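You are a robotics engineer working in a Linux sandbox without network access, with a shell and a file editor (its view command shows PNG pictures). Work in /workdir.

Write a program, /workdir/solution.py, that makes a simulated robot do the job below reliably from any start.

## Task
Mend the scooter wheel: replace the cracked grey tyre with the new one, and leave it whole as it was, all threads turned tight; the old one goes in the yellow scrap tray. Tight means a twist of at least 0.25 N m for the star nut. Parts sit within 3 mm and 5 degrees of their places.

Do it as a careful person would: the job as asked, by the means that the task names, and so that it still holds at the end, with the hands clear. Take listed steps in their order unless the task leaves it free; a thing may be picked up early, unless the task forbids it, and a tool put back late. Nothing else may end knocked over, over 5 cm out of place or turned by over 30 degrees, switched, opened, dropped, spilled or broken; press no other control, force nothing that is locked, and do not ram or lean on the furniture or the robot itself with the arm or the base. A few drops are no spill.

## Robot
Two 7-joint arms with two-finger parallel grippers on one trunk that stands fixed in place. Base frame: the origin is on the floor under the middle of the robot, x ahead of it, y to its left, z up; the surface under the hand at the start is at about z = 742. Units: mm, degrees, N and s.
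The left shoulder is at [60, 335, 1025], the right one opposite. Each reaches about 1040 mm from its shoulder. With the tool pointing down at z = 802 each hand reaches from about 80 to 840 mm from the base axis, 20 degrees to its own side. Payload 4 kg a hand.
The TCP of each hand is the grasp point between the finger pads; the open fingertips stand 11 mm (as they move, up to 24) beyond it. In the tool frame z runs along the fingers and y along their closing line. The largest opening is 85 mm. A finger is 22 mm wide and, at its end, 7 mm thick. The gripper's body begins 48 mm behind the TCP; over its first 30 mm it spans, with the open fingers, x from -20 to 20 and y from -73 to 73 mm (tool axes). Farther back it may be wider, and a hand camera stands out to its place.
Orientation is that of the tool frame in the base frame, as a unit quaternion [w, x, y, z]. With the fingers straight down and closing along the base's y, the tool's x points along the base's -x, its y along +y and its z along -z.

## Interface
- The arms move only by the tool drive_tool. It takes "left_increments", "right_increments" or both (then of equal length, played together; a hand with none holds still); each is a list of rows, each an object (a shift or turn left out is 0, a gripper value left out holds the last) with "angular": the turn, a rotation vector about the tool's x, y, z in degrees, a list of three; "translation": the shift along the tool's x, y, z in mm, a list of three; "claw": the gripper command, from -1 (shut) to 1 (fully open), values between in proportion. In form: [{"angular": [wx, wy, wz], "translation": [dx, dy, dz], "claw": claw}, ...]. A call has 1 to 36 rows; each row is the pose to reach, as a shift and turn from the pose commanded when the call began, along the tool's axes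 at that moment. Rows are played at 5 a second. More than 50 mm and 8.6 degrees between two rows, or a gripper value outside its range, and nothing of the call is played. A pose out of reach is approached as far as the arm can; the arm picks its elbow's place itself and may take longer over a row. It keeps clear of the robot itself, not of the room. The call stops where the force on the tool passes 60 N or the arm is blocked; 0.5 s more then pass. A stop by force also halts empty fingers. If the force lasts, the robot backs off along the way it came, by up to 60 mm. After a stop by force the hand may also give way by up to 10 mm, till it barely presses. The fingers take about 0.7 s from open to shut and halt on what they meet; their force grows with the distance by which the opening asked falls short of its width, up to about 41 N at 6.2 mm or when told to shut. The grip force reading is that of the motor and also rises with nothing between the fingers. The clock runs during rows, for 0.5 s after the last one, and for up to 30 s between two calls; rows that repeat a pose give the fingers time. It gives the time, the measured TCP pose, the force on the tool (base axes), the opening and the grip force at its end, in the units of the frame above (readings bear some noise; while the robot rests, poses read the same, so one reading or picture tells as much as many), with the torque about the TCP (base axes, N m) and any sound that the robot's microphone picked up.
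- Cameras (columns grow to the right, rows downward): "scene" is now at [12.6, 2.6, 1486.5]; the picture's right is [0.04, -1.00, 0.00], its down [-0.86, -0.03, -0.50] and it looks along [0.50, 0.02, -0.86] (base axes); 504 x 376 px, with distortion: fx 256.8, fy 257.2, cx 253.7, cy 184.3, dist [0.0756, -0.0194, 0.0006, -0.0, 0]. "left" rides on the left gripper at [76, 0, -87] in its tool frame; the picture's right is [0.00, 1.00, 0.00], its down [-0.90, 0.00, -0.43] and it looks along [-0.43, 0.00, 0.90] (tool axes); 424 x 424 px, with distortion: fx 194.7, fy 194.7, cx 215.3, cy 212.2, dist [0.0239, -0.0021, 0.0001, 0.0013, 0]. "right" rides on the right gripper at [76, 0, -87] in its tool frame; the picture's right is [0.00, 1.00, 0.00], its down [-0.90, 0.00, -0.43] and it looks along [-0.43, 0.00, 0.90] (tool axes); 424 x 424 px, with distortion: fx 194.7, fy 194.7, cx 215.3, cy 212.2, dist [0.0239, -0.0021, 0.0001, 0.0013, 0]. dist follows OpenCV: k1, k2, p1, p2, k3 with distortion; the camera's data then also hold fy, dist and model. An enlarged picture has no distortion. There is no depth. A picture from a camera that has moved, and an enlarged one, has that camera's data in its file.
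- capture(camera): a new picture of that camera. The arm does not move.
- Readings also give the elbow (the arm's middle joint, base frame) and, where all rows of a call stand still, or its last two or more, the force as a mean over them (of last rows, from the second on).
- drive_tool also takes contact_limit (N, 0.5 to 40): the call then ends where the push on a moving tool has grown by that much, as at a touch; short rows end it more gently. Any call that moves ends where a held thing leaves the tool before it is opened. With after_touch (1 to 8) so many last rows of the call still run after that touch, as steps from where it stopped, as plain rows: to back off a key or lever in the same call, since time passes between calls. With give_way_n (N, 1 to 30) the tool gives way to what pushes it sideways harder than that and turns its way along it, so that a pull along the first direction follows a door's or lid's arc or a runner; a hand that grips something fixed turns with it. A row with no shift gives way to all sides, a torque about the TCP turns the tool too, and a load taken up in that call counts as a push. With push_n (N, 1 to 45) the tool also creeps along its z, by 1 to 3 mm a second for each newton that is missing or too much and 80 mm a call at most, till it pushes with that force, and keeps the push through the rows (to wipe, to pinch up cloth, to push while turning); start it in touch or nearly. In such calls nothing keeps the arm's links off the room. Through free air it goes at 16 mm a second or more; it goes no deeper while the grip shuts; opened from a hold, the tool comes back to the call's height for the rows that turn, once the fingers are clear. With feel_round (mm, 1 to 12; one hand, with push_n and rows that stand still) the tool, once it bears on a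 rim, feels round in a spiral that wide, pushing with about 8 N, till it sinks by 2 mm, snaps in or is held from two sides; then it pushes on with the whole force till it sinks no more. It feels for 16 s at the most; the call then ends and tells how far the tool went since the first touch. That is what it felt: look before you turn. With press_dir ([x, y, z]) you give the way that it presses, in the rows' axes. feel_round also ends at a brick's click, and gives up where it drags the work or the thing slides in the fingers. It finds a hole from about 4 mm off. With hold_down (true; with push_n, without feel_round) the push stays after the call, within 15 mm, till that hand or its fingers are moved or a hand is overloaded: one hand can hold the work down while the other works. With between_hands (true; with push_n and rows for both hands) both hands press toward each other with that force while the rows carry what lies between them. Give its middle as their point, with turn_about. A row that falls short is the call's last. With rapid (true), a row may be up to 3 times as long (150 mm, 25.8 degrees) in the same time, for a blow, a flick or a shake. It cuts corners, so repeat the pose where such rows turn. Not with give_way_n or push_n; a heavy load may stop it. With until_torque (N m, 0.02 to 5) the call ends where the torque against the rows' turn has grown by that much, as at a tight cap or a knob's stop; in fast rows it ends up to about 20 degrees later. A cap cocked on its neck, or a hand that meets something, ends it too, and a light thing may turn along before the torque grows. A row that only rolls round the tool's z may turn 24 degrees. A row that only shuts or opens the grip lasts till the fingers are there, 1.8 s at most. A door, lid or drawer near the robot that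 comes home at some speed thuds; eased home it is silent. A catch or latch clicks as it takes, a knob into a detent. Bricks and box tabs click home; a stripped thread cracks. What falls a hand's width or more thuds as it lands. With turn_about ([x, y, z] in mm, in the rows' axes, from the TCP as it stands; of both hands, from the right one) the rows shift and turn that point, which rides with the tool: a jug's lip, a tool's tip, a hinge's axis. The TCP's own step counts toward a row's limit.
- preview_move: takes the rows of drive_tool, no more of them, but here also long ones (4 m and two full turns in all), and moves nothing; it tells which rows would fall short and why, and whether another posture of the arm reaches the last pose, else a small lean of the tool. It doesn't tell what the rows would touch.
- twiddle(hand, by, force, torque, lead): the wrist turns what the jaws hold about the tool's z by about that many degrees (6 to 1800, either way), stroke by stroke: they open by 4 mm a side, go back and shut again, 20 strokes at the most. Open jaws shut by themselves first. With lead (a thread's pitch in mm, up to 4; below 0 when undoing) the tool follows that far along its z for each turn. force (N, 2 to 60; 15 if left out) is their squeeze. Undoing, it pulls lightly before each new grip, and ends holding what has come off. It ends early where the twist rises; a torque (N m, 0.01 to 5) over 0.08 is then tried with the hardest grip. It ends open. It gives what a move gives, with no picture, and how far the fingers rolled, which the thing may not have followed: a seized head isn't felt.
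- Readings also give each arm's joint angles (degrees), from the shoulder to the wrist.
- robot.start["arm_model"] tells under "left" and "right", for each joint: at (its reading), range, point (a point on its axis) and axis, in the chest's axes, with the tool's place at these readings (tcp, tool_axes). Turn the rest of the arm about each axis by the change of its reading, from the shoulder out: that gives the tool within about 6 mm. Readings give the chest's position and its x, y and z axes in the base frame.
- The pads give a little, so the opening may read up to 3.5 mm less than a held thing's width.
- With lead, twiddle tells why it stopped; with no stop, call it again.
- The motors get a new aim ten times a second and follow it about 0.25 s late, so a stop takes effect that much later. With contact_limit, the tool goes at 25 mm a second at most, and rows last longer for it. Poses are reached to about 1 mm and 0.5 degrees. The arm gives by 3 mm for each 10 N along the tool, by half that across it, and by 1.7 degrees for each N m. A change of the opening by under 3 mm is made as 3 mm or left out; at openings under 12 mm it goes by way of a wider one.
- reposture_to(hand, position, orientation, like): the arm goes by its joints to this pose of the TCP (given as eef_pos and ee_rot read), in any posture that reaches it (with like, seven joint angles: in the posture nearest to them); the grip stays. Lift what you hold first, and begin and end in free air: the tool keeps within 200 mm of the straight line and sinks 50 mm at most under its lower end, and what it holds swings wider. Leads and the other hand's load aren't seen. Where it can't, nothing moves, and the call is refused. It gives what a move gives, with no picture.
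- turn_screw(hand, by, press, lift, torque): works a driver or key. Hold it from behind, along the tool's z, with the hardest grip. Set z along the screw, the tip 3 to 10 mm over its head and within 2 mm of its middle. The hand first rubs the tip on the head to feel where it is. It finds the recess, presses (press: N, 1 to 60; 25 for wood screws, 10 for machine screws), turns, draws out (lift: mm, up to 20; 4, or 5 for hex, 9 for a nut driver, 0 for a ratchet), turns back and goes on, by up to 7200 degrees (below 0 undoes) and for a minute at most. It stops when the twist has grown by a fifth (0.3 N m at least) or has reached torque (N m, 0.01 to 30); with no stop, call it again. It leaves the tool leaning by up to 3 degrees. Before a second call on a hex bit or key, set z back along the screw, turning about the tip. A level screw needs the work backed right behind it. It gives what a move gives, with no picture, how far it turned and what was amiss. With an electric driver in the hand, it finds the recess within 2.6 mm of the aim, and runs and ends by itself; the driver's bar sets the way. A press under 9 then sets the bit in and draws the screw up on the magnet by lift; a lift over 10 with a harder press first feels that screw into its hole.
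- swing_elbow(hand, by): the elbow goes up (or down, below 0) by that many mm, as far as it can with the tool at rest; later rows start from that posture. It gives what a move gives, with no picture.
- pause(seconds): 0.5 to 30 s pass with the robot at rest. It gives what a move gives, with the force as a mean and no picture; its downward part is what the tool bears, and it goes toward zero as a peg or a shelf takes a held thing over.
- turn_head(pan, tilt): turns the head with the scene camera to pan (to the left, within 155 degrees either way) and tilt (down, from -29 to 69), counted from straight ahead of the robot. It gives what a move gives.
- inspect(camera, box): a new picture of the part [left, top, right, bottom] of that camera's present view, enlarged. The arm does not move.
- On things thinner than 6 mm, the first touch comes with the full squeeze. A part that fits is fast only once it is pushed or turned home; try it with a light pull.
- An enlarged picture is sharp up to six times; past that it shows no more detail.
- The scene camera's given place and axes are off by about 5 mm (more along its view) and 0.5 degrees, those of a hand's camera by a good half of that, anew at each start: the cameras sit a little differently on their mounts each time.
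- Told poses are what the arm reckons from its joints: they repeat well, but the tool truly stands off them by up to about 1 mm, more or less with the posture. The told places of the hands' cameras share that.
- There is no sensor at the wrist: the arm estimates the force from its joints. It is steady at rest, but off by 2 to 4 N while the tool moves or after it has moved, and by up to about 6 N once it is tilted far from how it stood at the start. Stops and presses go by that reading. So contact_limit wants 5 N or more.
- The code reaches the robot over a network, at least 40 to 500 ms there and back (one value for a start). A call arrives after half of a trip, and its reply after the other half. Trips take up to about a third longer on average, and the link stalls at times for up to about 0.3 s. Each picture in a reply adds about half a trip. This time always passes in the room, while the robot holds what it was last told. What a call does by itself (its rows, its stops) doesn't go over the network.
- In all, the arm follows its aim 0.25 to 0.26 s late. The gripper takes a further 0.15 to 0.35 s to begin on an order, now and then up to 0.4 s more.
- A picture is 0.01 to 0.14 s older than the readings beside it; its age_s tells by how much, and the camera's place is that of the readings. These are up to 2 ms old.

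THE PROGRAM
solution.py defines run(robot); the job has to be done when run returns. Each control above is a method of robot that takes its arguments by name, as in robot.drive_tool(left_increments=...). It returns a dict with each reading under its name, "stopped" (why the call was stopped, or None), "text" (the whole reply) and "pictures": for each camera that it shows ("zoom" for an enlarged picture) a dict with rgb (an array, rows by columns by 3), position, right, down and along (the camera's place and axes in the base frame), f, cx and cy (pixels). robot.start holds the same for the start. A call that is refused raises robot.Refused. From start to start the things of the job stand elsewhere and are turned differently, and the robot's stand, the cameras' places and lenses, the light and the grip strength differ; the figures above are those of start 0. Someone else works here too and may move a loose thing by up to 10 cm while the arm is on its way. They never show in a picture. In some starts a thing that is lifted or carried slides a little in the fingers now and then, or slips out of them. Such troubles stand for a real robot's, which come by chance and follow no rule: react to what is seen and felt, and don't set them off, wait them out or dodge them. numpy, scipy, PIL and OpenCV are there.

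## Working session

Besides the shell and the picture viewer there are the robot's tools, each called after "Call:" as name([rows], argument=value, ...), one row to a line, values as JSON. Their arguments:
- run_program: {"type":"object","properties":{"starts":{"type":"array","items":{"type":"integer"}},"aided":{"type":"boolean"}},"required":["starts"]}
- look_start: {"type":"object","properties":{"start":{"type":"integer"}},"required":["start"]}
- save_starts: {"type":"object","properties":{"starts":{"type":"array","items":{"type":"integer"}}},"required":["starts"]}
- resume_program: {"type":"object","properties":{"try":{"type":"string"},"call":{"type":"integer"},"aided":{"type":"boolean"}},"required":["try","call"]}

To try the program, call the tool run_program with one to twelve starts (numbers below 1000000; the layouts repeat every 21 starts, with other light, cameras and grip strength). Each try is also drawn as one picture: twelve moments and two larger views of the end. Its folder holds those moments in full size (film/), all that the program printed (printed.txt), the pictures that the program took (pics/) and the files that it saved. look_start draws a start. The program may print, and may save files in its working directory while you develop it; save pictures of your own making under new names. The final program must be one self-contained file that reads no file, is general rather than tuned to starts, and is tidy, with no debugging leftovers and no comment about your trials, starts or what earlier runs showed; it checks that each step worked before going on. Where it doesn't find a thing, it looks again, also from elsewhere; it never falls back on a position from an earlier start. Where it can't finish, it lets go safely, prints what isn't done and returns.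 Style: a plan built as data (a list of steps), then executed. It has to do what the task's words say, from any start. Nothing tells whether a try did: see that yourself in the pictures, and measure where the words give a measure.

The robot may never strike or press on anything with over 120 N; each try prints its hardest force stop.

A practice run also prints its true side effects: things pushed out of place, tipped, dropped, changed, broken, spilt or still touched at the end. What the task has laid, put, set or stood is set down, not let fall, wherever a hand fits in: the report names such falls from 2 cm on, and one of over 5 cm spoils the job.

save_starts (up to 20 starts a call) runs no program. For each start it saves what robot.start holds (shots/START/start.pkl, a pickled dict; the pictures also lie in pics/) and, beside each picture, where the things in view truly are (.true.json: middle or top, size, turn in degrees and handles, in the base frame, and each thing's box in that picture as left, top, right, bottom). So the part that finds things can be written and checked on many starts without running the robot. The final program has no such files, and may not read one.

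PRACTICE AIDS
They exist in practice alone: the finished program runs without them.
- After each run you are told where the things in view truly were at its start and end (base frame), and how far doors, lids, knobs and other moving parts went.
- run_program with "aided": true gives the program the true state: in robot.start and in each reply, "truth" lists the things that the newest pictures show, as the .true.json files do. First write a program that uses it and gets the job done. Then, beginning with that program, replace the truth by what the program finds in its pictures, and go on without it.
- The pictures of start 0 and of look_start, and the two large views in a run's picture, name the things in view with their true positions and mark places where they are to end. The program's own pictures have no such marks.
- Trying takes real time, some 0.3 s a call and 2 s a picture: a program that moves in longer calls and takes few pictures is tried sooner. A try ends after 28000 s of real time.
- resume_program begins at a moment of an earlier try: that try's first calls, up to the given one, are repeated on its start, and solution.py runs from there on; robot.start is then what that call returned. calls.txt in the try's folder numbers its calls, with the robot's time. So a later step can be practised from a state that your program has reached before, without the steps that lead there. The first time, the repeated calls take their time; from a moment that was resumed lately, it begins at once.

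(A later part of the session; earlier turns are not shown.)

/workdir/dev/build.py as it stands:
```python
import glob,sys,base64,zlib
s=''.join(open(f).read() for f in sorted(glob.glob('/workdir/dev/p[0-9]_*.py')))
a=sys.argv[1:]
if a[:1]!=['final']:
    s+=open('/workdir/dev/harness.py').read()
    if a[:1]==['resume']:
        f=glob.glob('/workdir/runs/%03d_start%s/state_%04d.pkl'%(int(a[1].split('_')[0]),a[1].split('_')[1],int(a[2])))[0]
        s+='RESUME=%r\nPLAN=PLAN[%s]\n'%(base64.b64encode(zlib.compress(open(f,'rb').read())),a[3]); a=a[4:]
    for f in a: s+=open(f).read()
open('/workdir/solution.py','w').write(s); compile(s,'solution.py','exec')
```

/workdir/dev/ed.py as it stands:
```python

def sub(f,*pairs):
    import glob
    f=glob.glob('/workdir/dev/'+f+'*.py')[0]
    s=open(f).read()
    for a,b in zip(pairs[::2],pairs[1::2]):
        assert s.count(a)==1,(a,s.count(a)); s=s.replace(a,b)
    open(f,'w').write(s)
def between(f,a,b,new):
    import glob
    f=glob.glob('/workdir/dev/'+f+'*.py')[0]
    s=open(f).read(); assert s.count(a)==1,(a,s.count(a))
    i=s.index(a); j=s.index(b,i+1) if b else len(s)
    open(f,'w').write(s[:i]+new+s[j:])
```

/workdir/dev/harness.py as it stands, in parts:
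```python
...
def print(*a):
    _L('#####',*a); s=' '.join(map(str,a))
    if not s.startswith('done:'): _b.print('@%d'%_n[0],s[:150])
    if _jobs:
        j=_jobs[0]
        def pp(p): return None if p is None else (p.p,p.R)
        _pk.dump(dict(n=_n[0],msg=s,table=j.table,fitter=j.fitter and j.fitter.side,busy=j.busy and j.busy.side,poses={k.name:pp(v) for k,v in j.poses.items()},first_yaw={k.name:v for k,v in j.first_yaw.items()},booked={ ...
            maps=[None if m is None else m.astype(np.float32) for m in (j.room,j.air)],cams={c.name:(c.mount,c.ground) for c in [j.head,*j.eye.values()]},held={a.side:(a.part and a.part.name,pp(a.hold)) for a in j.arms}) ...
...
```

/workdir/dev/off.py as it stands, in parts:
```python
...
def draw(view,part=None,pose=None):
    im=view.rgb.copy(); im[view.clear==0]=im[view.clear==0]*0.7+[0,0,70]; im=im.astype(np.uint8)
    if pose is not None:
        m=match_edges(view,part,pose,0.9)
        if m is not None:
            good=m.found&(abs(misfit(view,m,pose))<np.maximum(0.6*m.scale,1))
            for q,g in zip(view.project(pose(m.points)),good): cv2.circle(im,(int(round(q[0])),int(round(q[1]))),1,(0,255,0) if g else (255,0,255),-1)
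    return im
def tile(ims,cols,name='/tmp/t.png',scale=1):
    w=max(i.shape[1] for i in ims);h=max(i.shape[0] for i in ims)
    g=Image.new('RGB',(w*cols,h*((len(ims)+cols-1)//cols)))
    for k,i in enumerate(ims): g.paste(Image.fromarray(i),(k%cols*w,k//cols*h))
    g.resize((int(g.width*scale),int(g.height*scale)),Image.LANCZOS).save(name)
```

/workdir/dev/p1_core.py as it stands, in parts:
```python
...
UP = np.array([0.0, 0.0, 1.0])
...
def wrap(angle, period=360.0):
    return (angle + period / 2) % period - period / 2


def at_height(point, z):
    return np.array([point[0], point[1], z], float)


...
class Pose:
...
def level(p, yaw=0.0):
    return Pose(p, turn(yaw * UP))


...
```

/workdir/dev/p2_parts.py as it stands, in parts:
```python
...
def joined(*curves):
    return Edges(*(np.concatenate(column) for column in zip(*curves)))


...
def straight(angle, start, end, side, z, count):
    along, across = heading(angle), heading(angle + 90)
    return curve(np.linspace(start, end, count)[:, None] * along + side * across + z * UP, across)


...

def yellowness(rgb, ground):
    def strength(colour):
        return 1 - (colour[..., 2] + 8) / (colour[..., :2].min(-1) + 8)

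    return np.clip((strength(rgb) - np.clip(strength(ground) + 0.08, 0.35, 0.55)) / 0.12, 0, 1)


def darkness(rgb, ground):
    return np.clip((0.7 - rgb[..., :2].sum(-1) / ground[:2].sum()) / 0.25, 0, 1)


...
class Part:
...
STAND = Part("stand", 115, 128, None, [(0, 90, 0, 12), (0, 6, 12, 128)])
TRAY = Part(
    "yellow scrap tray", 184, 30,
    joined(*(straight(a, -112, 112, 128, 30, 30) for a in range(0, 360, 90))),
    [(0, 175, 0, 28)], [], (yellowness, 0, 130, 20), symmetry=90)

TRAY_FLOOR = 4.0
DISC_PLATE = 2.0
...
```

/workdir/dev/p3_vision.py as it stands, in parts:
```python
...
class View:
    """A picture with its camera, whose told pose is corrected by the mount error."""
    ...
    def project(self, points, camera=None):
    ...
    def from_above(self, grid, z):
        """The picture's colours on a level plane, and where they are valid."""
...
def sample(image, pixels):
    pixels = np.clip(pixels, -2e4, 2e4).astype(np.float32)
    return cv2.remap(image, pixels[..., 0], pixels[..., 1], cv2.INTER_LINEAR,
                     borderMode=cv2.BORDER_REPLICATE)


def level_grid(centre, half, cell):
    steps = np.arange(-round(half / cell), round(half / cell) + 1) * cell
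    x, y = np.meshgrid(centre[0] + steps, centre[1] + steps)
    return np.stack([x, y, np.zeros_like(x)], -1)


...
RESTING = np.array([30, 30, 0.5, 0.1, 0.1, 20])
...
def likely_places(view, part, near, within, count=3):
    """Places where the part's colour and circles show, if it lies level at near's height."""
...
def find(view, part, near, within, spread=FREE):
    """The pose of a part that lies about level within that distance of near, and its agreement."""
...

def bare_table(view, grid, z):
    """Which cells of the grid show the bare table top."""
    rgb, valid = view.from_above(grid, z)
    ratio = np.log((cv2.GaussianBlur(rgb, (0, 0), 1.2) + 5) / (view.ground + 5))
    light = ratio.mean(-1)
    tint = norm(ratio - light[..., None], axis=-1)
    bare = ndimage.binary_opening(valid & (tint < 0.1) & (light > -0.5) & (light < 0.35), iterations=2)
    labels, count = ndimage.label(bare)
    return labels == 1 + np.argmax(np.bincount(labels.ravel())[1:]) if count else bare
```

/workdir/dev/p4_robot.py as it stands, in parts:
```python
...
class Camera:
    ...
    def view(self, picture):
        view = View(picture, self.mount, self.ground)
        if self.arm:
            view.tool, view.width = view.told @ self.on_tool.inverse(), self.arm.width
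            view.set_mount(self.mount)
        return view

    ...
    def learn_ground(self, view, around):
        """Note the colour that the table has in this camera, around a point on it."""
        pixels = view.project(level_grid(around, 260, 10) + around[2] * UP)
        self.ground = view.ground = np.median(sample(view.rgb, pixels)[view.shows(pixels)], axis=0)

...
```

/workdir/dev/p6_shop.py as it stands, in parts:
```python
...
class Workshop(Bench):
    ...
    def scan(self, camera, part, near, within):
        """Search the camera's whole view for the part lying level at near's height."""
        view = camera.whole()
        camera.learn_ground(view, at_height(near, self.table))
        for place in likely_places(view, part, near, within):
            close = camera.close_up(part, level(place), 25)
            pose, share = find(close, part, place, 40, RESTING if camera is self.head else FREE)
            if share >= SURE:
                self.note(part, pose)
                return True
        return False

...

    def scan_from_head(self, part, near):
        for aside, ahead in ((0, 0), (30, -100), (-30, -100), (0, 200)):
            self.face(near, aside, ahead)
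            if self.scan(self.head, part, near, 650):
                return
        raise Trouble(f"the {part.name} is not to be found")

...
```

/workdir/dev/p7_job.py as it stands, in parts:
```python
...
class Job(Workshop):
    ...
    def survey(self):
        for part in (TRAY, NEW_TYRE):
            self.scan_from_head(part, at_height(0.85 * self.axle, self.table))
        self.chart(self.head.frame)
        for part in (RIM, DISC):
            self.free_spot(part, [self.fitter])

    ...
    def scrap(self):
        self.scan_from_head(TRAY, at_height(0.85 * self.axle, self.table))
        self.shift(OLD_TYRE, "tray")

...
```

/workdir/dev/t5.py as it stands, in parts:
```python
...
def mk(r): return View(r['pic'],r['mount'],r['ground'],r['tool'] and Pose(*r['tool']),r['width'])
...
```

```bash
cd /workdir/dev && cat off.py t4.py t5.py t7.py x2.py
```

```text
import pickle,time,glob,json,sys
exec(''.join(open(f).read() for f in sorted(glob.glob('/workdir/dev/p[0-9]_*.py'))))
from PIL import Image
np.set_printoptions(suppress=True,precision=2,linewidth=200)
def draw(view,part=None,pose=None):
    im=view.rgb.copy(); im[view.clear==0]=im[view.clear==0]*0.7+[0,0,70]; im=im.astype(np.uint8)
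    if pose is not None:
        m=match_edges(view,part,pose,0.9)
        if m is not None:
            good=m.found&(abs(misfit(view,m,pose))<np.maximum(0.6*m.scale,1))
            for q,g in zip(view.project(pose(m.points)),good): cv2.circle(im,(int(round(q[0])),int(round(q[1]))),1,(0,255,0) if g else (255,0,255),-1)
    return im
def tile(ims,cols,name='/tmp/t.png',scale=1):
    w=max(i.shape[1] for i in ims);h=max(i.shape[0] for i in ims)
    g=Image.new('RGB',(w*cols,h*((len(ims)+cols-1)//cols)))
    for k,i in enumerate(ims): g.paste(Image.fromarray(i),(k%cols*w,k//cols*h))
    g.resize((int(g.width*scale),int(g.height*scale)),Image.LANCZOS).save(name)
from off import *
for s in range(20):
    T={}
    for f in glob.glob(f'/workdir/shots/{s}/pics/*.true.json'):
        d=json.load(open(f)); d=d if isinstance(d,list) else d.get('things',d)
        for t in d:
            if 'centre' in t: T[t['name']]=t
    L=T.get('leaflet'); 
    if not L: print(s,'no leaflet',list(T)); continue
    P=level(L['centre'],L['yaw']).inverse(); h=np.array(L['size'][:2])/2
    def d(p): return norm(np.maximum(abs(P(p)[:2])-h,0))
    w=np.array(T['star nut']['centre']); n=np.array(T['new tyre']['centre'])
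    print(s,'wheel',w[:2],'d %.0f'%d(w),'tyre',n[:2],'d %.0f'%d(n),'bearing %.0f dist %.0f'%(bearing(n-w),apart(n,w)),[k for k in T if k not in('leaflet','star nut','new tyre','brake disc','outer rim half','cracked grey tyre','yellow scrap tray')])
from off import *
PARTS={p.name:p for p in (NUT,DISC,RIM,OLD_TYRE,NEW_TYRE,TRAY,INNER_RIM)}
def mk(r): return View(r['pic'],r['mount'],r['ground'],r['tool'] and Pose(*r['tool']),r['width'])
def drops(pat='/workdir/runs/019_*'):
    for d in sorted(glob.glob(pat)):
        R=[r for r in pickle.load(open(d+'/views.pkl','rb')) if 'drop' in r]
        for k in range(0,len(R)-5,6): yield d.split('start')[-1],PARTS[R[k]['drop'][0]],R[k:k+6]
if __name__=='__main__':
    ims=[]
    for s,p,R in drops():
        if s in('8','9') and p is not NUT or s=='12' : ims.append(draw(mk(R[2])))
    tile(ims,4,scale=0.7)
from t5 import *
for s,p,R in drops():
    if p not in (NUT,DISC): continue
    V=[mk(r) for r in R[:3]]; t=R[2]['truth'].get(p.name); t0=time.time()
    st=pickle.load(open(sorted(glob.glob(f'/workdir/runs/019_start{s}/state_*'))[2],'rb'))
    B=Bench(); B.table=st['table']; B.poses={PARTS[k]:Pose(*v) for k,v in st['poses'].items() if k!='star nut'}; B.poses[STAND]=level(st['axle']); B.room,B.air=st['maps']; B.grid=level_grid(B.axle,700,5)
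    found=[]; middle=p.colour[3]*UP
    def solid(c): return (B.clearance(c, p) < 9) & (apart(c, B.axle) > 15) | (B.air_at(c) == 0)
    def tried(c): return np.any([solid(c)] + [apart(c, pose(middle)) < 35 for pose, _ in found], axis=0)
    while len(found) < 5 and not (found and found[-1][1] > 0.7): found.append(rummage(V,p,R[0]['drop'][1]+70*UP,220,tried))
    print(s,p.name,[('%.2f'%sh,t and round(norm(P(p.height/2*UP)-t['centre'])),round(P.tilt)) for P,sh in found],'%.0fs'%(time.time()-t0),flush=True)
def exp(self):
    rng=np.random.default_rng(int(self.axle[0]*100))
    for part,(lo,hi) in ((NUT,(95,150)),(DISC,(85,165)),(RIM,(90,185)),(OLD_TYRE,(100,190)),(NEW_TYRE,(30,170))):
        try:
            arm=self.fitter if part is not NEW_TYRE else self.arms[0]
            self.take(arm,part)
            ang={NUT:180,DISC:225,RIM:145,OLD_TYRE:-80,NEW_TYRE:90}[part]
            d=rng.uniform(lo,hi); u=heading(ang)
            p=self.axle+(d-40)*u; p=at_height(p,self.skyline(p+25*u,max(part.radius,45)+10,part)+13)
            p[2]=max(p[2],self.skyline(p,part.radius+3,part)+6)
            self.travel(arm,self.carrying(arm,p))
            v=arm.pose.R.T@u
            arm.play([{"translation":(v*18*k).tolist(),"claw":claw(part.grip_width+20)} for k in range(1,5)])
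            arm.part=arm.hold=None
            self.link.call('pause',seconds=2)
            arm.fingers(85)
            self.poses[part]=level(self.axle+d*u+40*UP)
            cam=self.eye[arm]
            for wrist,rise in ((-100,90),(100,90),(0,90)):
                self.hover(arm,part,wrist,rise); cam.whole(); _rec[-1]['drop']=(part.name,self.axle+d*u,'whole',self.axle)
            t=_truth[part.name][0]; print(part.name,round(d),round(apart(t['centre'],self.axle)),round(t['centre'][2]-self.table),t['tilt'])
            self.poses[part]=level(np.array(t['centre'])-part.height/2*UP)
            for wrist in (-100,100,0):
                self.hover(arm,part,wrist,0 if part is NUT else 60); cam.close_up(part,self.poses[part],25); _rec[-1]['drop']=(part.name,self.axle+d*u,'close',self.axle)
            if t['tilt']>10 and part is not NUT: self.poses[part]=self.poses[part].shifted(50*UP)
        except Trouble as e:
            print('T',e); break
    _L(_truth)
PLAN=PLAN[:3]+[Step('x',exp,())]
ATTEMPTS=2
```

```bash
cd /workdir/dev && ls /workdir/runs && cat > t8.py <<'E'
from t5 import *
import re
ims=[]
for d in sorted(glob.glob('/workdir/runs/*/views.pkl')):
    R=[r for r in pickle.load(open(d,'rb')) if r['cam']=='scene' and any(f[0]==TRAY.name for f in r['fits'])]
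    for r in R:
        f=max([f for f in r['fits'] if f[0]==TRAY.name],key=lambda f:f[3])
        print(d.split('/')[-2],r['n'],f[1],'%.2f'%f[3])
        if f[3]<0.9: ims.append(draw(mk(r),TRAY,Pose(f[1],f[2])))
tile(ims[:9],3,scale=0.8)
E
python t8.py
```

```text
002_start0
003_start0
004_start0
005_start0
007_start0
008_start0
009_start0
010_start0
011_start0
012_start0
013_start0
014_start0
015_start0
016_start0
017_start1
017_start19
017_start2
017_start3
017_start4
017_start5
018_start4
018_start6
018_start7
019_start10
019_start12
019_start13
019_start21
019_start8
019_start9
020_start0
020_start3
012_start0 26 [ 686.03 -310.89  723.99] 1.00
017_start1 47 [ 657.89 -488.01  746.12] 1.00
017_start19 25 [ 721.92 -286.37  733.82] 1.00
017_start2 26 [ 684.91 -180.26  745.02] 0.93
017_start3 33 [ 758.62 -161.36  738.33] 1.00
017_start4 33 [ 662.59 -318.85  750.01] 0.99
017_start5 26 [ 611.32 -462.84  736.87] 1.00
018_start4 25 [ 662.52 -318.83  750.06] 0.97
018_start6 25 [ 648.36 -355.61  736.83] 0.98
018_start7 25 [ 652.77 -310.3   734.2 ] 0.76
019_start10 25 [ 624.44 -325.26  735.61] 0.96
019_start12 25 [ 661.65 -449.27  745.2 ] 1.00
019_start13 25 [ 695.52 -289.99  746.78] 0.99
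019_start21 25 [ 665.28 -304.01  742.5 ] 0.99
019_start8 25 [ 641.91 -360.99  741.52] 1.00
019_start9 25 [ 647.19 -360.76  747.51] 0.94
020_start0 23 [ 670.57 -302.4   741.27] 0.99
020_start0 107 [ 670.66 -302.41  741.27] 0.99
020_start0 248 [ 600.74 -306.36  741.96] 0.50
020_start0 249 [ 667.03 -242.13  741.44] 0.46
020_start0 250 [ 673.02 -392.38  742.08] 0.33
020_start0 253 [ 668.73 -302.1   741.84] 0.76
020_start3 23 [ 758.66 -161.29  738.45] 1.00
020_start3 107 [ 758.81 -161.38  738.51] 0.99
020_start3 259 [ 703.07 -170.19  738.71] 0.55
```

View /tmp/t.png

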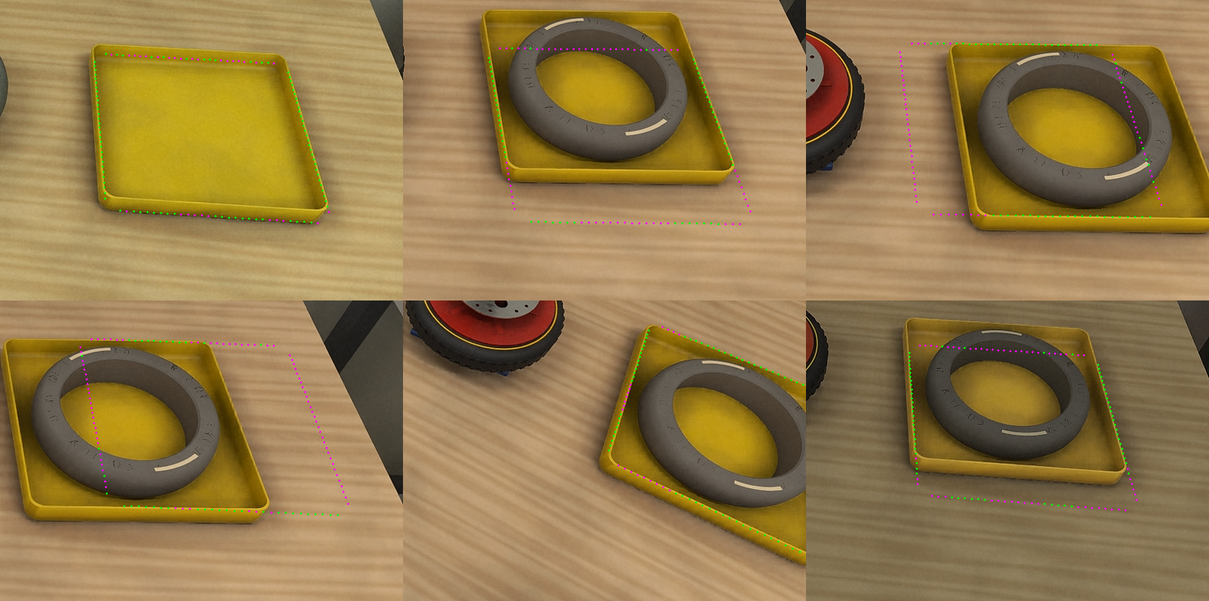

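```bash
cd /workdir/dev && python - <<'E'
from ed import *
sub('p2','''    return np.clip((strength(rgb) - np.clip(strength(ground) + 0.08, 0.35, 0.55)) / 0.12, 0, 1)
''','''    return ndimage.binary_fill_holes(strength(rgb) > np.clip(strength(ground) + 0.14, 0.41, 0.61))
''','''def yellowness(rgb, ground):
''','''def yellowness(rgb, ground):
    """What is yellow or has yellow all around it."""
''')
E
cat > t8.py <<'E'
from t5 import *
ims=[]
for d in sorted(glob.glob('/workdir/runs/0[12]*/views.pkl')):
    if d.split('/')[-2]<'017': continue
    A=[r for r in pickle.load(open(d,'rb')) if r['cam']=='scene']
    for w,r in zip(A,A[1:]):
        if w['fits'] or not any(f[0]==TRAY.name for f in r['fits']): continue
        f=max([f for f in r['fits'] if f[0]==TRAY.name],key=lambda f:f[3])
        W=mk(w); W.ground=r['ground']
        pl=likely_places(W,TRAY,at_height([550,0],f[1][2]),650)
        P,sh=find(mk(r),TRAY,pl[0],40,RESTING)
        print(d.split('/')[-2],r['n'],f[1],'%.2f'%f[3],'|',(pl[0]-P.p)[:2],(likely_places(mk(r),TRAY,pl[0],40)[0]-P.p)[:2],P.p,'%.2f'%sh)
        im=W.rgb.copy(); im[yellowness(cv2.GaussianBlur(W.rgb,(0,0),.6),W.ground)]=(0,0,255); ims.append(im[90:290,230:500].astype(np.uint8))
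tile(ims,5,scale=0.9)
E
python t8.py
```

```text
017_start1 47 [ 657.89 -488.01  746.12] 1.00 | [-4.92  0.9 ] [-4.92 -7.28] [ 657.15 -487.48  746.98] 1.00
017_start19 25 [ 721.92 -286.37  733.82] 1.00 | [-4.71 -7.83] [-0.63 -7.83] [ 722.36 -286.57  733.35] 1.00
017_start2 26 [ 684.91 -180.26  745.02] 0.93 | [15.1   2.12] [19.19 -6.05] [ 661.66 -182.04  745.65] 0.93
017_start3 33 [ 758.62 -161.36  738.33] 1.00 | [-8.65  6.07] [-8.65 -2.1 ] [ 759.01 -161.45  737.95] 1.00
017_start4 33 [ 662.59 -318.85  750.01] 0.99 | [-6.44  7.05] [ 1.73 -5.22] [ 662.76 -321.89  749.92] 0.99
017_start5 26 [ 611.32 -462.84  736.87] 1.00 | [12.92  4.34] [-3.43 -7.92] [ 610.68 -462.3   737.74] 1.00
018_start4 25 [ 662.52 -318.83  750.06] 0.97 | [-6.42  7.1 ] [ 5.85 -5.16] [ 662.73 -321.95  749.89] 0.97
018_start6 25 [ 648.36 -355.61  736.83] 0.98 | [-8.69  4.13] [-8.69  4.13] [ 648.65 -355.77  736.52] 0.99
018_start7 25 [ 652.77 -310.3   734.2 ] 0.76 | [-9.18  3.87] [-9.18 -0.22] [ 669.58 -310.54  734.24] 1.00
019_start10 25 [ 624.44 -325.26  735.61] 0.96 | [-9.23 -2.07] [-9.23  2.02] [ 624.66 -325.04  736.13] 0.93
019_start12 25 [ 661.65 -449.27  745.2 ] 1.00 | [-1.42 -4.47] [-9.6  -0.38] [ 661.82 -449.4   745.  ] 0.99
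019_start13 25 [ 695.52 -289.99  746.78] 0.99 | [-11.2    4.05] [-3.02 -8.22] [ 696.13 -290.27  746.11] 0.99
019_start21 25 [ 665.28 -304.01  742.5 ] 0.99 | [-4.6   1.28] [-0.51 -6.9 ] [ 665.   -303.86  742.83] 0.99
019_start8 25 [ 641.91 -360.99  741.52] 1.00 | [-1.57 13.21] [ -1.57 -11.32] [ 641.53 -360.77  741.96] 1.00
019_start9 25 [ 647.19 -360.76  747.51] 0.94 | [ 5.15 -7.65] [-7.12 -7.65] [ 647.08 -360.35  748.31] 0.96
020_start0 23 [ 670.57 -302.4   741.27] 0.99 | [-2.42 -8.14] [-6.51 -8.14] [ 671.   -302.61  740.78] 0.99
020_start0 107 [ 670.66 -302.41  741.27] 0.99 | [-2.52 -8.14] [-6.6  -8.14] [ 671.09 -302.62  740.79] 0.99
020_start0 248 [ 600.74 -306.36  741.96] 0.50 | [-11.1   -1.84] [-15.19   2.25] [ 671.5  -304.83  740.43] 0.79
020_start0 253 [ 668.73 -302.1   741.84] 0.76 | [-10.13  15.12] [-10.13  11.04] [ 670.53 -293.17  740.81] 0.95
020_start3 23 [ 758.66 -161.29  738.45] 1.00 | [-8.69  6.01] [-8.69  1.93] [ 759.04 -161.39  738.07] 1.00
020_start3 107 [ 758.81 -161.38  738.51] 0.99 | [-8.81  6.09] [-8.81 -2.09] [ 759.16 -161.47  738.16] 0.99
020_start3 259 [ 703.07 -170.19  738.71] 0.55 | [-12.68   2.19] [-4.5  -5.99] [ 758.94 -161.66  738.23] 0.93
```

View /tmp/t.png

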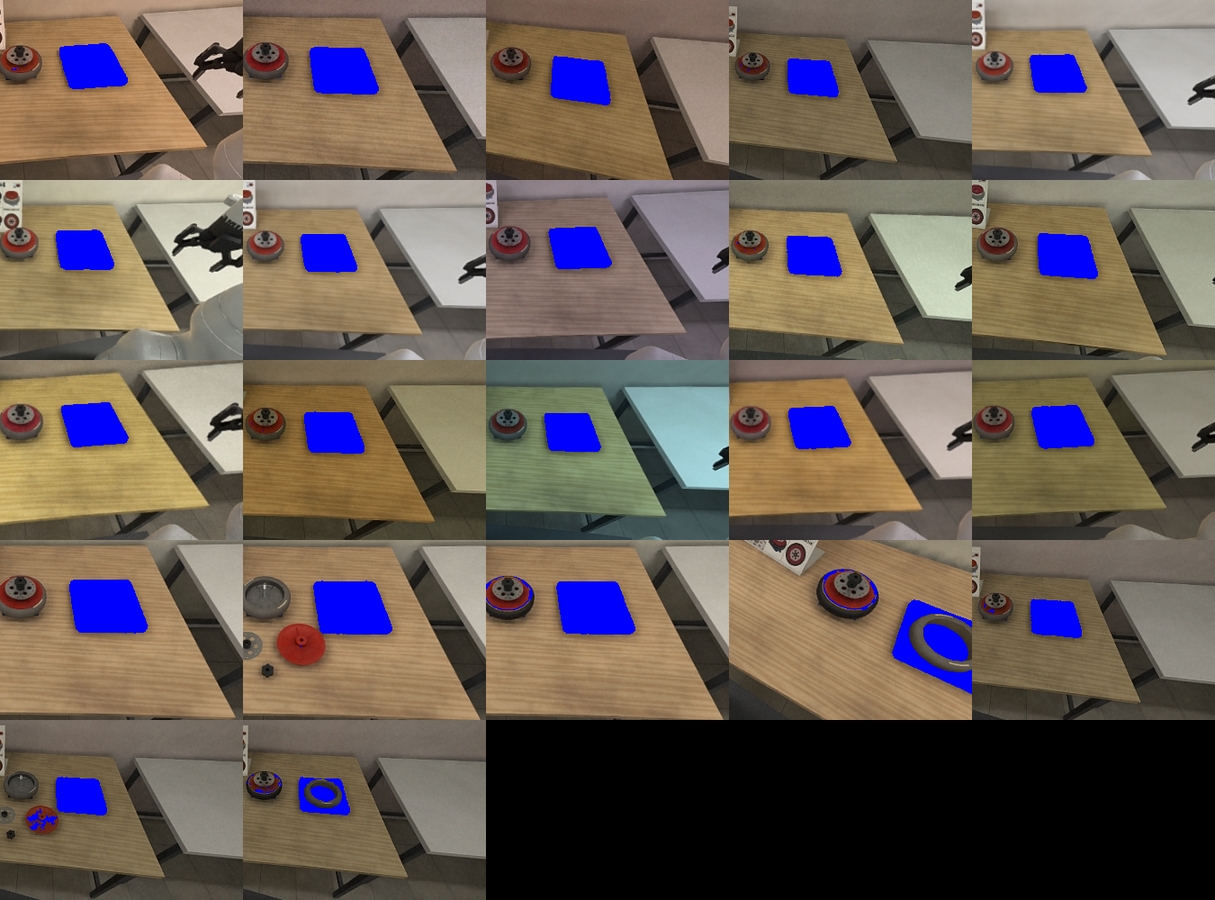

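```bash
cd /workdir/dev && python - <<'E'
from ed import *
sub('p2','''    """What is yellow or has yellow all around it."""
''','','''    return ndimage.binary_fill_holes(strength(rgb) > np.clip(strength(ground) + 0.14, 0.41, 0.61))
''','''    return (strength(rgb) > np.clip(strength(ground) + 0.14, 0.41, 0.64)) & (rgb[..., 1] > 0.5 * rgb[..., 0])
''','''TRAY = Part(
    "yellow scrap tray", 184, 30,
    joined(*(straight(a, -112, 112, 128, 30, 30) for a in range(0, 360, 90))),
    [(0, 175, 0, 28)], [], (yellowness, 0, 130, 20), symmetry=90)

''','''TRAY = Part("yellow scrap tray", 184, 30, None, [(0, 175, 0, 28)])

TRAY_SIDE = 256.0
''')
sub('p3','''def bare_table(view, grid, z):''','''def find_tray(view, near):
    """The tray's pose from its yellow outline as seen at half its height, or None."""
    grid = level_grid(near, 750, 2)
    rgb, valid = view.from_above(grid, near[2] + TRAY.height / 2)
    labels, _ = ndimage.label(ndimage.binary_opening(yellowness(rgb, view.ground) & valid))
    for label in 1 + np.argsort(-np.bincount(labels.ravel())[1:])[:3]:
        middle, sides, yaw = cv2.minAreaRect(grid[labels == label][:, :2].astype(np.float32))
        if TRAY_SIDE - 8 < min(sides) and max(sides) < TRAY_SIDE + 2 * TRAY.height:
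            return level(at_height(middle, near[2]), yaw)
    return None


def bare_table(view, grid, z):''')
E
cat > t8.py <<'E'
from t5 import *
mr=cv2.minAreaRect
last=[None]
def m(p):
    r=mr(p); last[0]=np.array(r[1]); return r
cv2.minAreaRect=m
for d in sorted(glob.glob('/workdir/runs/0[12]*/views.pkl')):
    if d.split('/')[-2]<'017': continue
    A=[r for r in pickle.load(open(d,'rb')) if r['cam']=='scene']
    T=[r['truth'][TRAY.name] for r in A if TRAY.name in r['truth']][0]
    for w,r in zip(A,A[1:]):
        if w['fits'] or not any(f[0]==TRAY.name for f in r['fits']): continue
        f=max([f for f in r['fits'] if f[0]==TRAY.name],key=lambda f:f[3])
        W=mk(w); W.ground=r['ground']; t0=time.time()
        P=find_tray(W,at_height([550,0],f[1][2]))
        st=lambda c:1 - (c[..., 2] + 8) / (c[..., :2].min(-1) + 8)
        c=sample(W.rgb,W.project(level_grid(T['centre'],115,10)+(f[1][2]+15)*UP)).reshape(-1,3)
        print(d.split('/')[-2],r['n'],P and (P.p-T['centre'])[:2],P and round(wrap(P.yaw-T['yaw'],90),1),last[0],'%.2f'%(time.time()-t0),'%.2f'%st(W.ground),np.percentile(st(c),[5,50]),np.percentile(c[:,1]/c[:,0],[5]))
E
python t8.py
```

```text
Traceback (most recent call last):
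  File "/workdir/dev/t8.py", line 10, in <module>
    T=[r['truth'][TRAY.name] for r in A if TRAY.name in r['truth']][0]
      ~~~~~~~~~~~~~~~~~~~~~~~~~~~~~~~~~~~~~~~~~~~~~~~~~~~~~~~~~~~~~^^^
IndexError: list index out of range
```

```bash
cd /workdir/dev && python - <<'E'
import json,glob
d=json.load(open(glob.glob('/workdir/shots/0/pics/*scene*.true.json')[0]))
print([t for t in (d if isinstance(d,list) else d['things']) if 'tray' in t['name']])
E
sed -i "s|^    T=.*|    T=[t for f in glob.glob('/workdir/shots/%s/pics/*.true.json'%d.split('/')[-2].split('start')[1]) for t in (lambda j: j if isinstance(j,list) else j['things'])(json.load(open(f))) if 'tray' in t['name']][0]; T['centre']=T.get('centre') or T.get('top')|" t8.py; python t8.py
```

```text
[{'name': 'yellow scrap tray', 'top': [669.0, -305.0, 746.0], 'size': [250.0, 250.0], 'yaw': 93.0}, {'name': 'yellow scrap tray', 'centre': [669.0, -305.0, 757.0], 'size': [260.0, 260.0, 30.0], 'yaw': -87.0, 'tilt': 0, 'foot_top_z': [742.0, 772.0], 'box': [302, 102, 389, 163]}]
017_start1 47 [ 4.   -1.47] -0.7 [283.57 294.79] 0.11 0.32 [0.78 0.84] [0.63]
017_start19 25 [ 7.61 -2.71] 0.0 [292.12 279.87] 0.08 0.26 [0.67 0.73] [0.68]
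017_start2 26 [ 5.39 -5.46] -0.3 [290.39 276.43] 0.07 0.36 [0.66 0.71] [0.62]
017_start3 33 [3.12 2.41] 0.2 [290.41 276.13] 0.08 0.28 [0.59 0.63] [0.76]
017_start4 33 [6.77 2.1 ] -0.5 [287.55 279.21] 0.09 0.26 [0.64 0.67] [0.83]
017_start5 26 [ 5.53 -1.12] -0.4 [279.59 295.23] 0.08 0.31 [0.77 0.83] [0.83]
018_start4 25 [6.69 2.95] -0.0 [286.17 280.8 ] 0.07 0.27 [0.64 0.68] [0.83]
018_start6 25 [ 7.26 -1.32] 0.3 [278.1 273. ] 0.07 0.07 [0.6  0.64] [0.79]
018_start7 25 [ 6.47 -2.16] 0.3 [280.52 291.83] 0.08 0.33 [0.75 0.79] [0.82]
019_start10 25 [ 2.97 -3.59] -0.5 [278.49 284.55] 0.07 0.34 [0.63 0.68] [0.75]
019_start12 25 [ 5.37 -3.3 ] -0.2 [274.8  283.78] 0.08 0.38 [0.61 0.64] [0.78]
019_start13 25 [10.3   1.33] 0.7 [289.28 278.35] 0.08 0.45 [0.82 0.87] [0.7]
019_start21 25 [ 2.66 -0.74] -0.3 [283.41 273.94] 0.08 0.15 [0.66 0.7 ] [1.05]
019_start8 25 [ 5.76 -3.99] 0.5 [290.6  283.85] 0.07 0.38 [0.81 0.86] [0.68]
019_start9 25 [ 5.02 -1.48] -0.8 [292.45 280.9 ] 0.07 0.36 [0.72 0.77] [0.72]
020_start0 23 [ 8.29 -0.61] 0.6 [289.31 278.58] 0.08 0.26 [0.76 0.81] [0.76]
020_start0 107 [ 8.36 -0.22] 0.7 [288.56 277.67] 0.08 0.24 [0.76 0.81] [0.76]
020_start0 248 [7.28 0.81] 0.5 [287.67 276.3 ] 0.08 0.26 [0.1  0.61] [0.75]
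020_start0 253 None None [ 30.18 137.18] 0.08 0.26 [0.1 0.5] [0.76]
020_start3 23 [2.84 1.85] -0.1 [291.22 274.42] 0.09 0.28 [0.58 0.63] [0.76]
020_start3 107 [2.58 2.36] -0.4 [291.46 278.76] 0.09 0.26 [0.59 0.63] [0.76]
020_start3 259 [1.85 3.4 ] 0.1 [289.6  276.07] 0.09 0.27 [0.11 0.45] [0.76]
```

```bash
cd /workdir/dev && python - <<'E'
from ed import *
between('p2','def yellowness(rgb, ground):','def darkness','''def yellowness(rgb):
    r, g, b = np.moveaxis(rgb, -1, 0)
    return (1 - (b + 8) / (np.minimum(r, g) + 8)) * (g > 0.45 * r)


''')
sub('p3','''    """The tray's pose from its yellow outline as seen at half its height, or None."""''','''    """The tray's pose from its yellow outline, or None."""''',
'''near[2] + TRAY.height / 2)
    labels, _ = ndimage.label(ndimage.binary_opening(yellowness(rgb, view.ground) & valid))
''','''near[2] + 0.65 * TRAY.height)
    yellow = yellowness(rgb) * valid
    halfway = (yellowness(view.ground) + np.percentile(yellow, 98.5)) / 2
    labels, _ = ndimage.label(ndimage.binary_opening(yellow > halfway))
''','TRAY_SIDE - 8 < min(sides) and max(sides) < TRAY_SIDE + 2 * TRAY.height','TRAY_SIDE - 12 < min(sides) and max(sides) < TRAY_SIDE + 2 * TRAY.height')
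sub('p2','TRAY_SIDE = 256.0','TRAY_SIDE = 260.0')
E
python t8.py | cut -c1-70
cat > t9.py <<'E'
from t5 import *
for d in sorted(glob.glob('/workdir/shots/*')):
    S=pickle.load(open(d+'/start.pkl','rb'))
    T=[t for f in glob.glob(d+'/pics/*.true.json') for t in (lambda j: j if isinstance(j,list) else j['things'])(json.load(open(f))) if 'tray' in t['name'] and 'top' in t][0]
    V=View(S['pictures']['scene'],np.zeros(6),None); z=T['top'][2]-4
    Camera.learn_ground(V,V,np.array([550,0,z]))
    P=find_tray(V,np.array([550,0,z]))
    print(d.split('/')[-1],P and (P.p-T['top'])[:2].round(),end='; ')
E
python t9.py
```

```text
017_start1 47 [-1.35  1.82] -0.3 [273.65 282.7 ] 0.09 0.32 [0.78 0.84]
017_start19 25 [ 1.59 -1.02] -0.6 [284.68 272.35] 0.06 0.26 [0.67 0.73
017_start2 26 [ 1.39 -4.53] -0.0 [284.84 271.67] 0.06 0.36 [0.66 0.71]
017_start3 33 [-1.97  3.14] -0.2 [285.34 270.96] 0.06 0.28 [0.59 0.63]
017_start4 33 [1.8  4.77] 0.1 [279.57 273.55] 0.06 0.26 [0.64 0.67] [0
017_start5 26 [0.04 2.36] -0.5 [270.41 282.58] 0.06 0.31 [0.77 0.83] [
018_start4 25 [1.62 5.12] -0.5 [278.93 272.93] 0.06 0.27 [0.64 0.68] [
018_start6 25 [4.03 0.81] 0.2 [279.87 274.08] 0.06 0.07 [0.6  0.64] [0
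018_start7 25 [ 1.61 -0.07] 0.1 [271.94 282.52] 0.06 0.33 [0.75 0.79] 
019_start10 25 [-0.77 -0.92] -0.5 [274.75 280.97] 0.06 0.34 [0.63 0.68
019_start12 25 [ 1.73 -0.87] -0.2 [274.13 282.9 ] 0.06 0.38 [0.61 0.64
019_start13 25 [5.19 3.38] 0.5 [282.27 270.29] 0.06 0.45 [0.82 0.87] [
019_start21 25 [-1.54  0.93] -0.4 [280.44 270.9 ] 0.06 0.15 [0.66 0.7 
019_start8 25 [ 0.97 -1.28] 0.3 [279.38 273.62] 0.06 0.38 [0.81 0.86] 
019_start9 25 [-0.35  0.3 ] -1.1 [283.85 273.69] 0.06 0.36 [0.72 0.77]
020_start0 23 [3.   1.27] 0.3 [280.84 270.65] 0.06 0.26 [0.76 0.81] [0
020_start0 107 [3.22 1.92] 0.4 [280.65 270.02] 0.06 0.24 [0.76 0.81] [
020_start0 248 [2.57 2.33] 0.4 [281.16 271.18] 0.05 0.26 [0.1  0.61] [
020_start0 253 None None [ 28.33 135.22] 0.06 0.26 [0.1 0.5] [0.76]
020_start3 23 [-1.97  2.68] -0.2 [285.58 270.68] 0.05 0.28 [0.58 0.63]
020_start3 107 [-2.36  3.39] -0.3 [285.88 272.42] 0.06 0.26 [0.59 0.63
020_start3 259 [-2.06  4.24] -0.2 [289.41 274.83] 0.05 0.27 [0.11 0.45
0 [11.  9.]; 1 [-7. -4.]; 10 [ -3. -17.]; 11 None; 12 [ 6. -9.]; 13 [-7.  6.]; 14 [21. -2.]; 15 [16.  6.]; 16 [-3. 12.]; 17 None; 18 [ 11. -11.]; 19 [-6.  3.]; 2 [8. 0.]; 21 [5. 5.]; 22 [-4.  0.]; 24 [-0. 10.]; 3 [-1. 11.]; 32 [-21.   4.]; 35 [-4. -8.]; 37 [ 1. 11.]; 4 [2. 2.]; 40 [-9.  9.]; 43 [-10.  11.]; 5 [11. -3.]; 6 [ 4. -9.]; 61 [ 7. -4.]; 7 [-2.  7.]; 8 [ 5. -5.]; 82 [-6.  3.]; 9 [ 5. -5.]; 
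```

```bash
cd /workdir/dev && python - <<'E'
from ed import *
sub('p6','''        camera.learn_ground(view, at_height(near, self.table))
        for place in likely_places(view, part, near, within):
''','''        camera.learn_ground(view, at_height(near, self.table))
        if part is TRAY:
            pose = find_tray(view, near)
            if pose:
                self.poses[TRAY] = pose
            return bool(pose)
        for place in likely_places(view, part, near, within):
''','''    def scan_from_head(self, part, near):
        for aside, ahead in ((0, 0), (30, -100), (-30, -100), (0, 200)):''','''    def scan_from_head(self, part):
        near = at_height(0.85 * self.axle, self.table)
        for aside, ahead in ((0, 0), (-25, -100), (25, -100), (0, 200)):''')
s=open('p7_job.py').read()
s=s.replace("self.scan_from_head(part, at_height(0.85 * self.axle, self.table))","self.scan_from_head(part)").replace("self.scan_from_head(TRAY, at_height(0.85 * self.axle, self.table))","self.scan_from_head(TRAY)")
open('p7_job.py','w').write(s)
E
python build.py
```

```text
(no output)
```

Call:
run_program(starts=[11,14,15,16,17,18], aided=true)

```text
start 11: the program ran to its end; ended at 145 s after 69 calls; force stops 0; side effects: none; picture: runs/021_start11/film.png
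truly, at the start (base frame, mm): new tyre middle [624.0, 635.0, 759.0], turned -101.0 degrees; outer rim half middle [689.0, 290.0, 815.0], turned -79.0 degrees; brake disc middle [689.0, 290.0, 846.0], turned -79.0 degrees; star nut middle [689.0, 290.0, 866.0], turned -79.0 degrees; cracked grey tyre middle [689.0, 290.0, 792.0], turned -79.0 degrees; yellow scrap tray top [744.0, -56.0, 742.0], turned 101.0 degrees
truly, at the end (base frame, mm): new tyre middle [624.0, 635.0, 759.0], turned -101.0 degrees; outer rim half middle [689.0, 290.0, 815.0], turned -79.0 degrees; brake disc middle [689.0, 290.0, 846.0], turned -79.0 degrees; star nut middle [689.0, 290.0, 866.0], turned -79.0 degrees; cracked grey tyre middle [689.0, 290.0, 792.0], turned -79.0 degrees; yellow scrap tray top [744.0, -56.0, 742.0], turned 101.0 degrees
@33 trouble (ready the other hand): the brake disc got out of sight while it was measured
@41 trouble (ready the other hand): the brake disc got out of sight while it was measured
@49 trouble (ready the other hand): the brake disc got out of sight while it was measured
@57 trouble (ready the other hand): the brake disc got out of sight while it was measured
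@65 trouble (ready the other hand): the brake disc got out of sight while it was measured
@69 not done: ready the other hand; take off the star nut; take off the brake disc; take off the outer rim half; put the cracked tyre in the scrap tray; f

start 14: the program ran to its end; ended at 891 s after 272 calls; force stops 0; side effects: none; picture: runs/021_start14/film.png
truly, at the start (base frame, mm): new tyre middle [747.0, 159.0, 754.0], turned -61.0 degrees; outer rim half middle [711.0, -225.0, 810.0], turned -103.0 degrees; brake disc middle [711.0, -225.0, 840.0], turned -103.0 degrees; star nut middle [711.0, -225.0, 860.0], turned -103.0 degrees; cracked grey tyre middle [711.0, -225.0, 787.0], turned -103.0 degrees; yellow scrap tray top [625.0, -564.0, 736.0], turned 77.0 degrees; yellow scrap tray middle [625.0, -564.0, 747.0], turned -103.0 degrees
truly, at the end (base frame, mm): new tyre middle [712.0, -225.0, 787.0], turned -101.0 degrees; outer rim half middle [711.0, -225.0, 810.0], turned -100.0 degrees; brake disc middle [711.0, -225.0, 840.0], turned -37.0 degrees; star nut middle [711.0, -225.0, 860.0], turned 4.0 degrees; cracked grey tyre middle [630.0, -564.0, 758.0], turned -135.0 degrees; yellow scrap tray top [625.0, -564.0, 736.0], turned 77.0 degrees
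MOVED new tyre 147 148 [91. -1.  0.]
@203 trouble (refit the brake disc): stopped in row 7 (right hand): the held thing left the tool; the commanded pose is now the measured one

start 15: the program ran to its end; ended at 787 s after 233 calls; force stops 0; side effects: none; picture: runs/021_start15/film.png
truly, at the start (base frame, mm): new tyre middle [621.0, 177.0, 771.0], turned 61.0 degrees; outer rim half middle [694.0, -142.0, 827.0], turned -93.0 degrees; brake disc middle [694.0, -142.0, 857.0], turned -94.0 degrees; star nut middle [694.0, -142.0, 877.0], turned -93.0 degrees; cracked grey tyre middle [694.0, -142.0, 804.0], turned -93.0 degrees; yellow scrap tray top [663.0, -490.0, 753.0], turned 87.0 degrees; yellow scrap tray middle [663.0, -490.0, 764.0], turned -93.0 degrees
truly, at the end (base frame, mm): new tyre middle [695.0, -142.0, 804.0], turned 38.0 degrees; outer rim half middle [695.0, -141.0, 827.0], turned -93.0 degrees; brake disc middle [695.0, -142.0, 857.0], turned -93.0 degrees; star nut middle [694.0, -142.0, 877.0], turned 8.0 degrees; cracked grey tyre middle [666.0, -490.0, 775.0], turned -128.0 degrees; yellow scrap tray top [663.0, -490.0, 753.0], turned 87.0 degrees

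start 16: the program ran to its end; ended at 792 s after 238 calls; force stops 0; side effects: none; picture: runs/021_start16/film.png
truly, at the start (base frame, mm): new tyre middle [694.0, 174.0, 759.0], turned -52.0 degrees; outer rim half middle [718.0, -134.0, 814.0], turned -98.0 degrees; brake disc middle [718.0, -134.0, 845.0], turned -98.0 degrees; star nut middle [718.0, -134.0, 865.0], turned -98.0 degrees; cracked grey tyre middle [718.0, -134.0, 792.0], turned -98.0 degrees; yellow scrap tray top [661.0, -479.0, 741.0], turned 82.0 degrees
truly, at the end (base frame, mm): new tyre middle [718.0, -134.0, 792.0], turned -76.0 degrees; outer rim half middle [718.0, -134.0, 814.0], turned -98.0 degrees; brake disc middle [719.0, -134.0, 845.0], turned -97.0 degrees; star nut middle [718.0, -134.0, 865.0], turned 9.0 degrees; cracked grey tyre middle [660.0, -479.0, 763.0], turned -131.0 degrees; yellow scrap tray top [661.0, -479.0, 741.0], turned 82.0 degrees

start 17: the program ran to its end; ended at 853 s after 270 calls; force stops 0; side effects: none; picture: runs/021_start17/film.png
truly, at the start (base frame, mm): new tyre middle [511.0, 468.0, 753.0], turned -25.0 degrees; outer rim half middle [697.0, 149.0, 809.0], turned -81.0 degrees; brake disc middle [697.0, 149.0, 839.0], turned -81.0 degrees; star nut middle [697.0, 149.0, 859.0], turned -81.0 degrees; cracked grey tyre middle [697.0, 149.0, 786.0], turned -81.0 degrees; yellow scrap tray top [745.0, -198.0, 735.0], turned 99.0 degrees
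truly, at the end (base frame, mm): new tyre middle [697.0, 149.0, 786.0], turned -61.0 degrees; outer rim half middle [698.0, 149.0, 809.0], turned -81.0 degrees; brake disc middle [698.0, 149.0, 839.0], turned -81.0 degrees; star nut middle [697.0, 149.0, 859.0], turned 38.0 degrees; cracked grey tyre middle [742.0, -197.0, 757.0], turned -121.0 degrees; yellow scrap tray top [745.0, -198.0, 735.0], turned 99.0 degrees

start 18: the program ran to its end; ended at 833 s after 261 calls; force stops 0; side effects: none; picture: runs/021_start18/film.png
truly, at the start (base frame, mm): new tyre middle [513.0, 364.0, 759.0], turned 167.0 degrees; outer rim half middle [663.0, -42.0, 814.0], turned -87.0 degrees; brake disc middle [663.0, -42.0, 845.0], turned -87.0 degrees; star nut middle [663.0, -42.0, 865.0], turned -87.0 degrees; cracked grey tyre middle [663.0, -42.0, 792.0], turned -87.0 degrees; yellow scrap tray top [669.0, -392.0, 741.0], turned 93.0 degrees
truly, at the end (base frame, mm): new tyre middle [663.0, -42.0, 792.0], turned 136.0 degrees; outer rim half middle [662.0, -43.0, 814.0], turned -87.0 degrees; brake disc middle [662.0, -42.0, 845.0], turned -87.0 degrees; star nut middle [663.0, -42.0, 865.0], turned 21.0 degrees; cracked grey tyre middle [672.0, -391.0, 763.0], turned -123.0 degrees; yellow scrap tray top [669.0, -392.0, 741.0], turned 93.0 degrees
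@90 trouble (take off the outer rim half): stopped in row 6 (right hand): the held thing left the tool; the commanded pose is now the measured one
```

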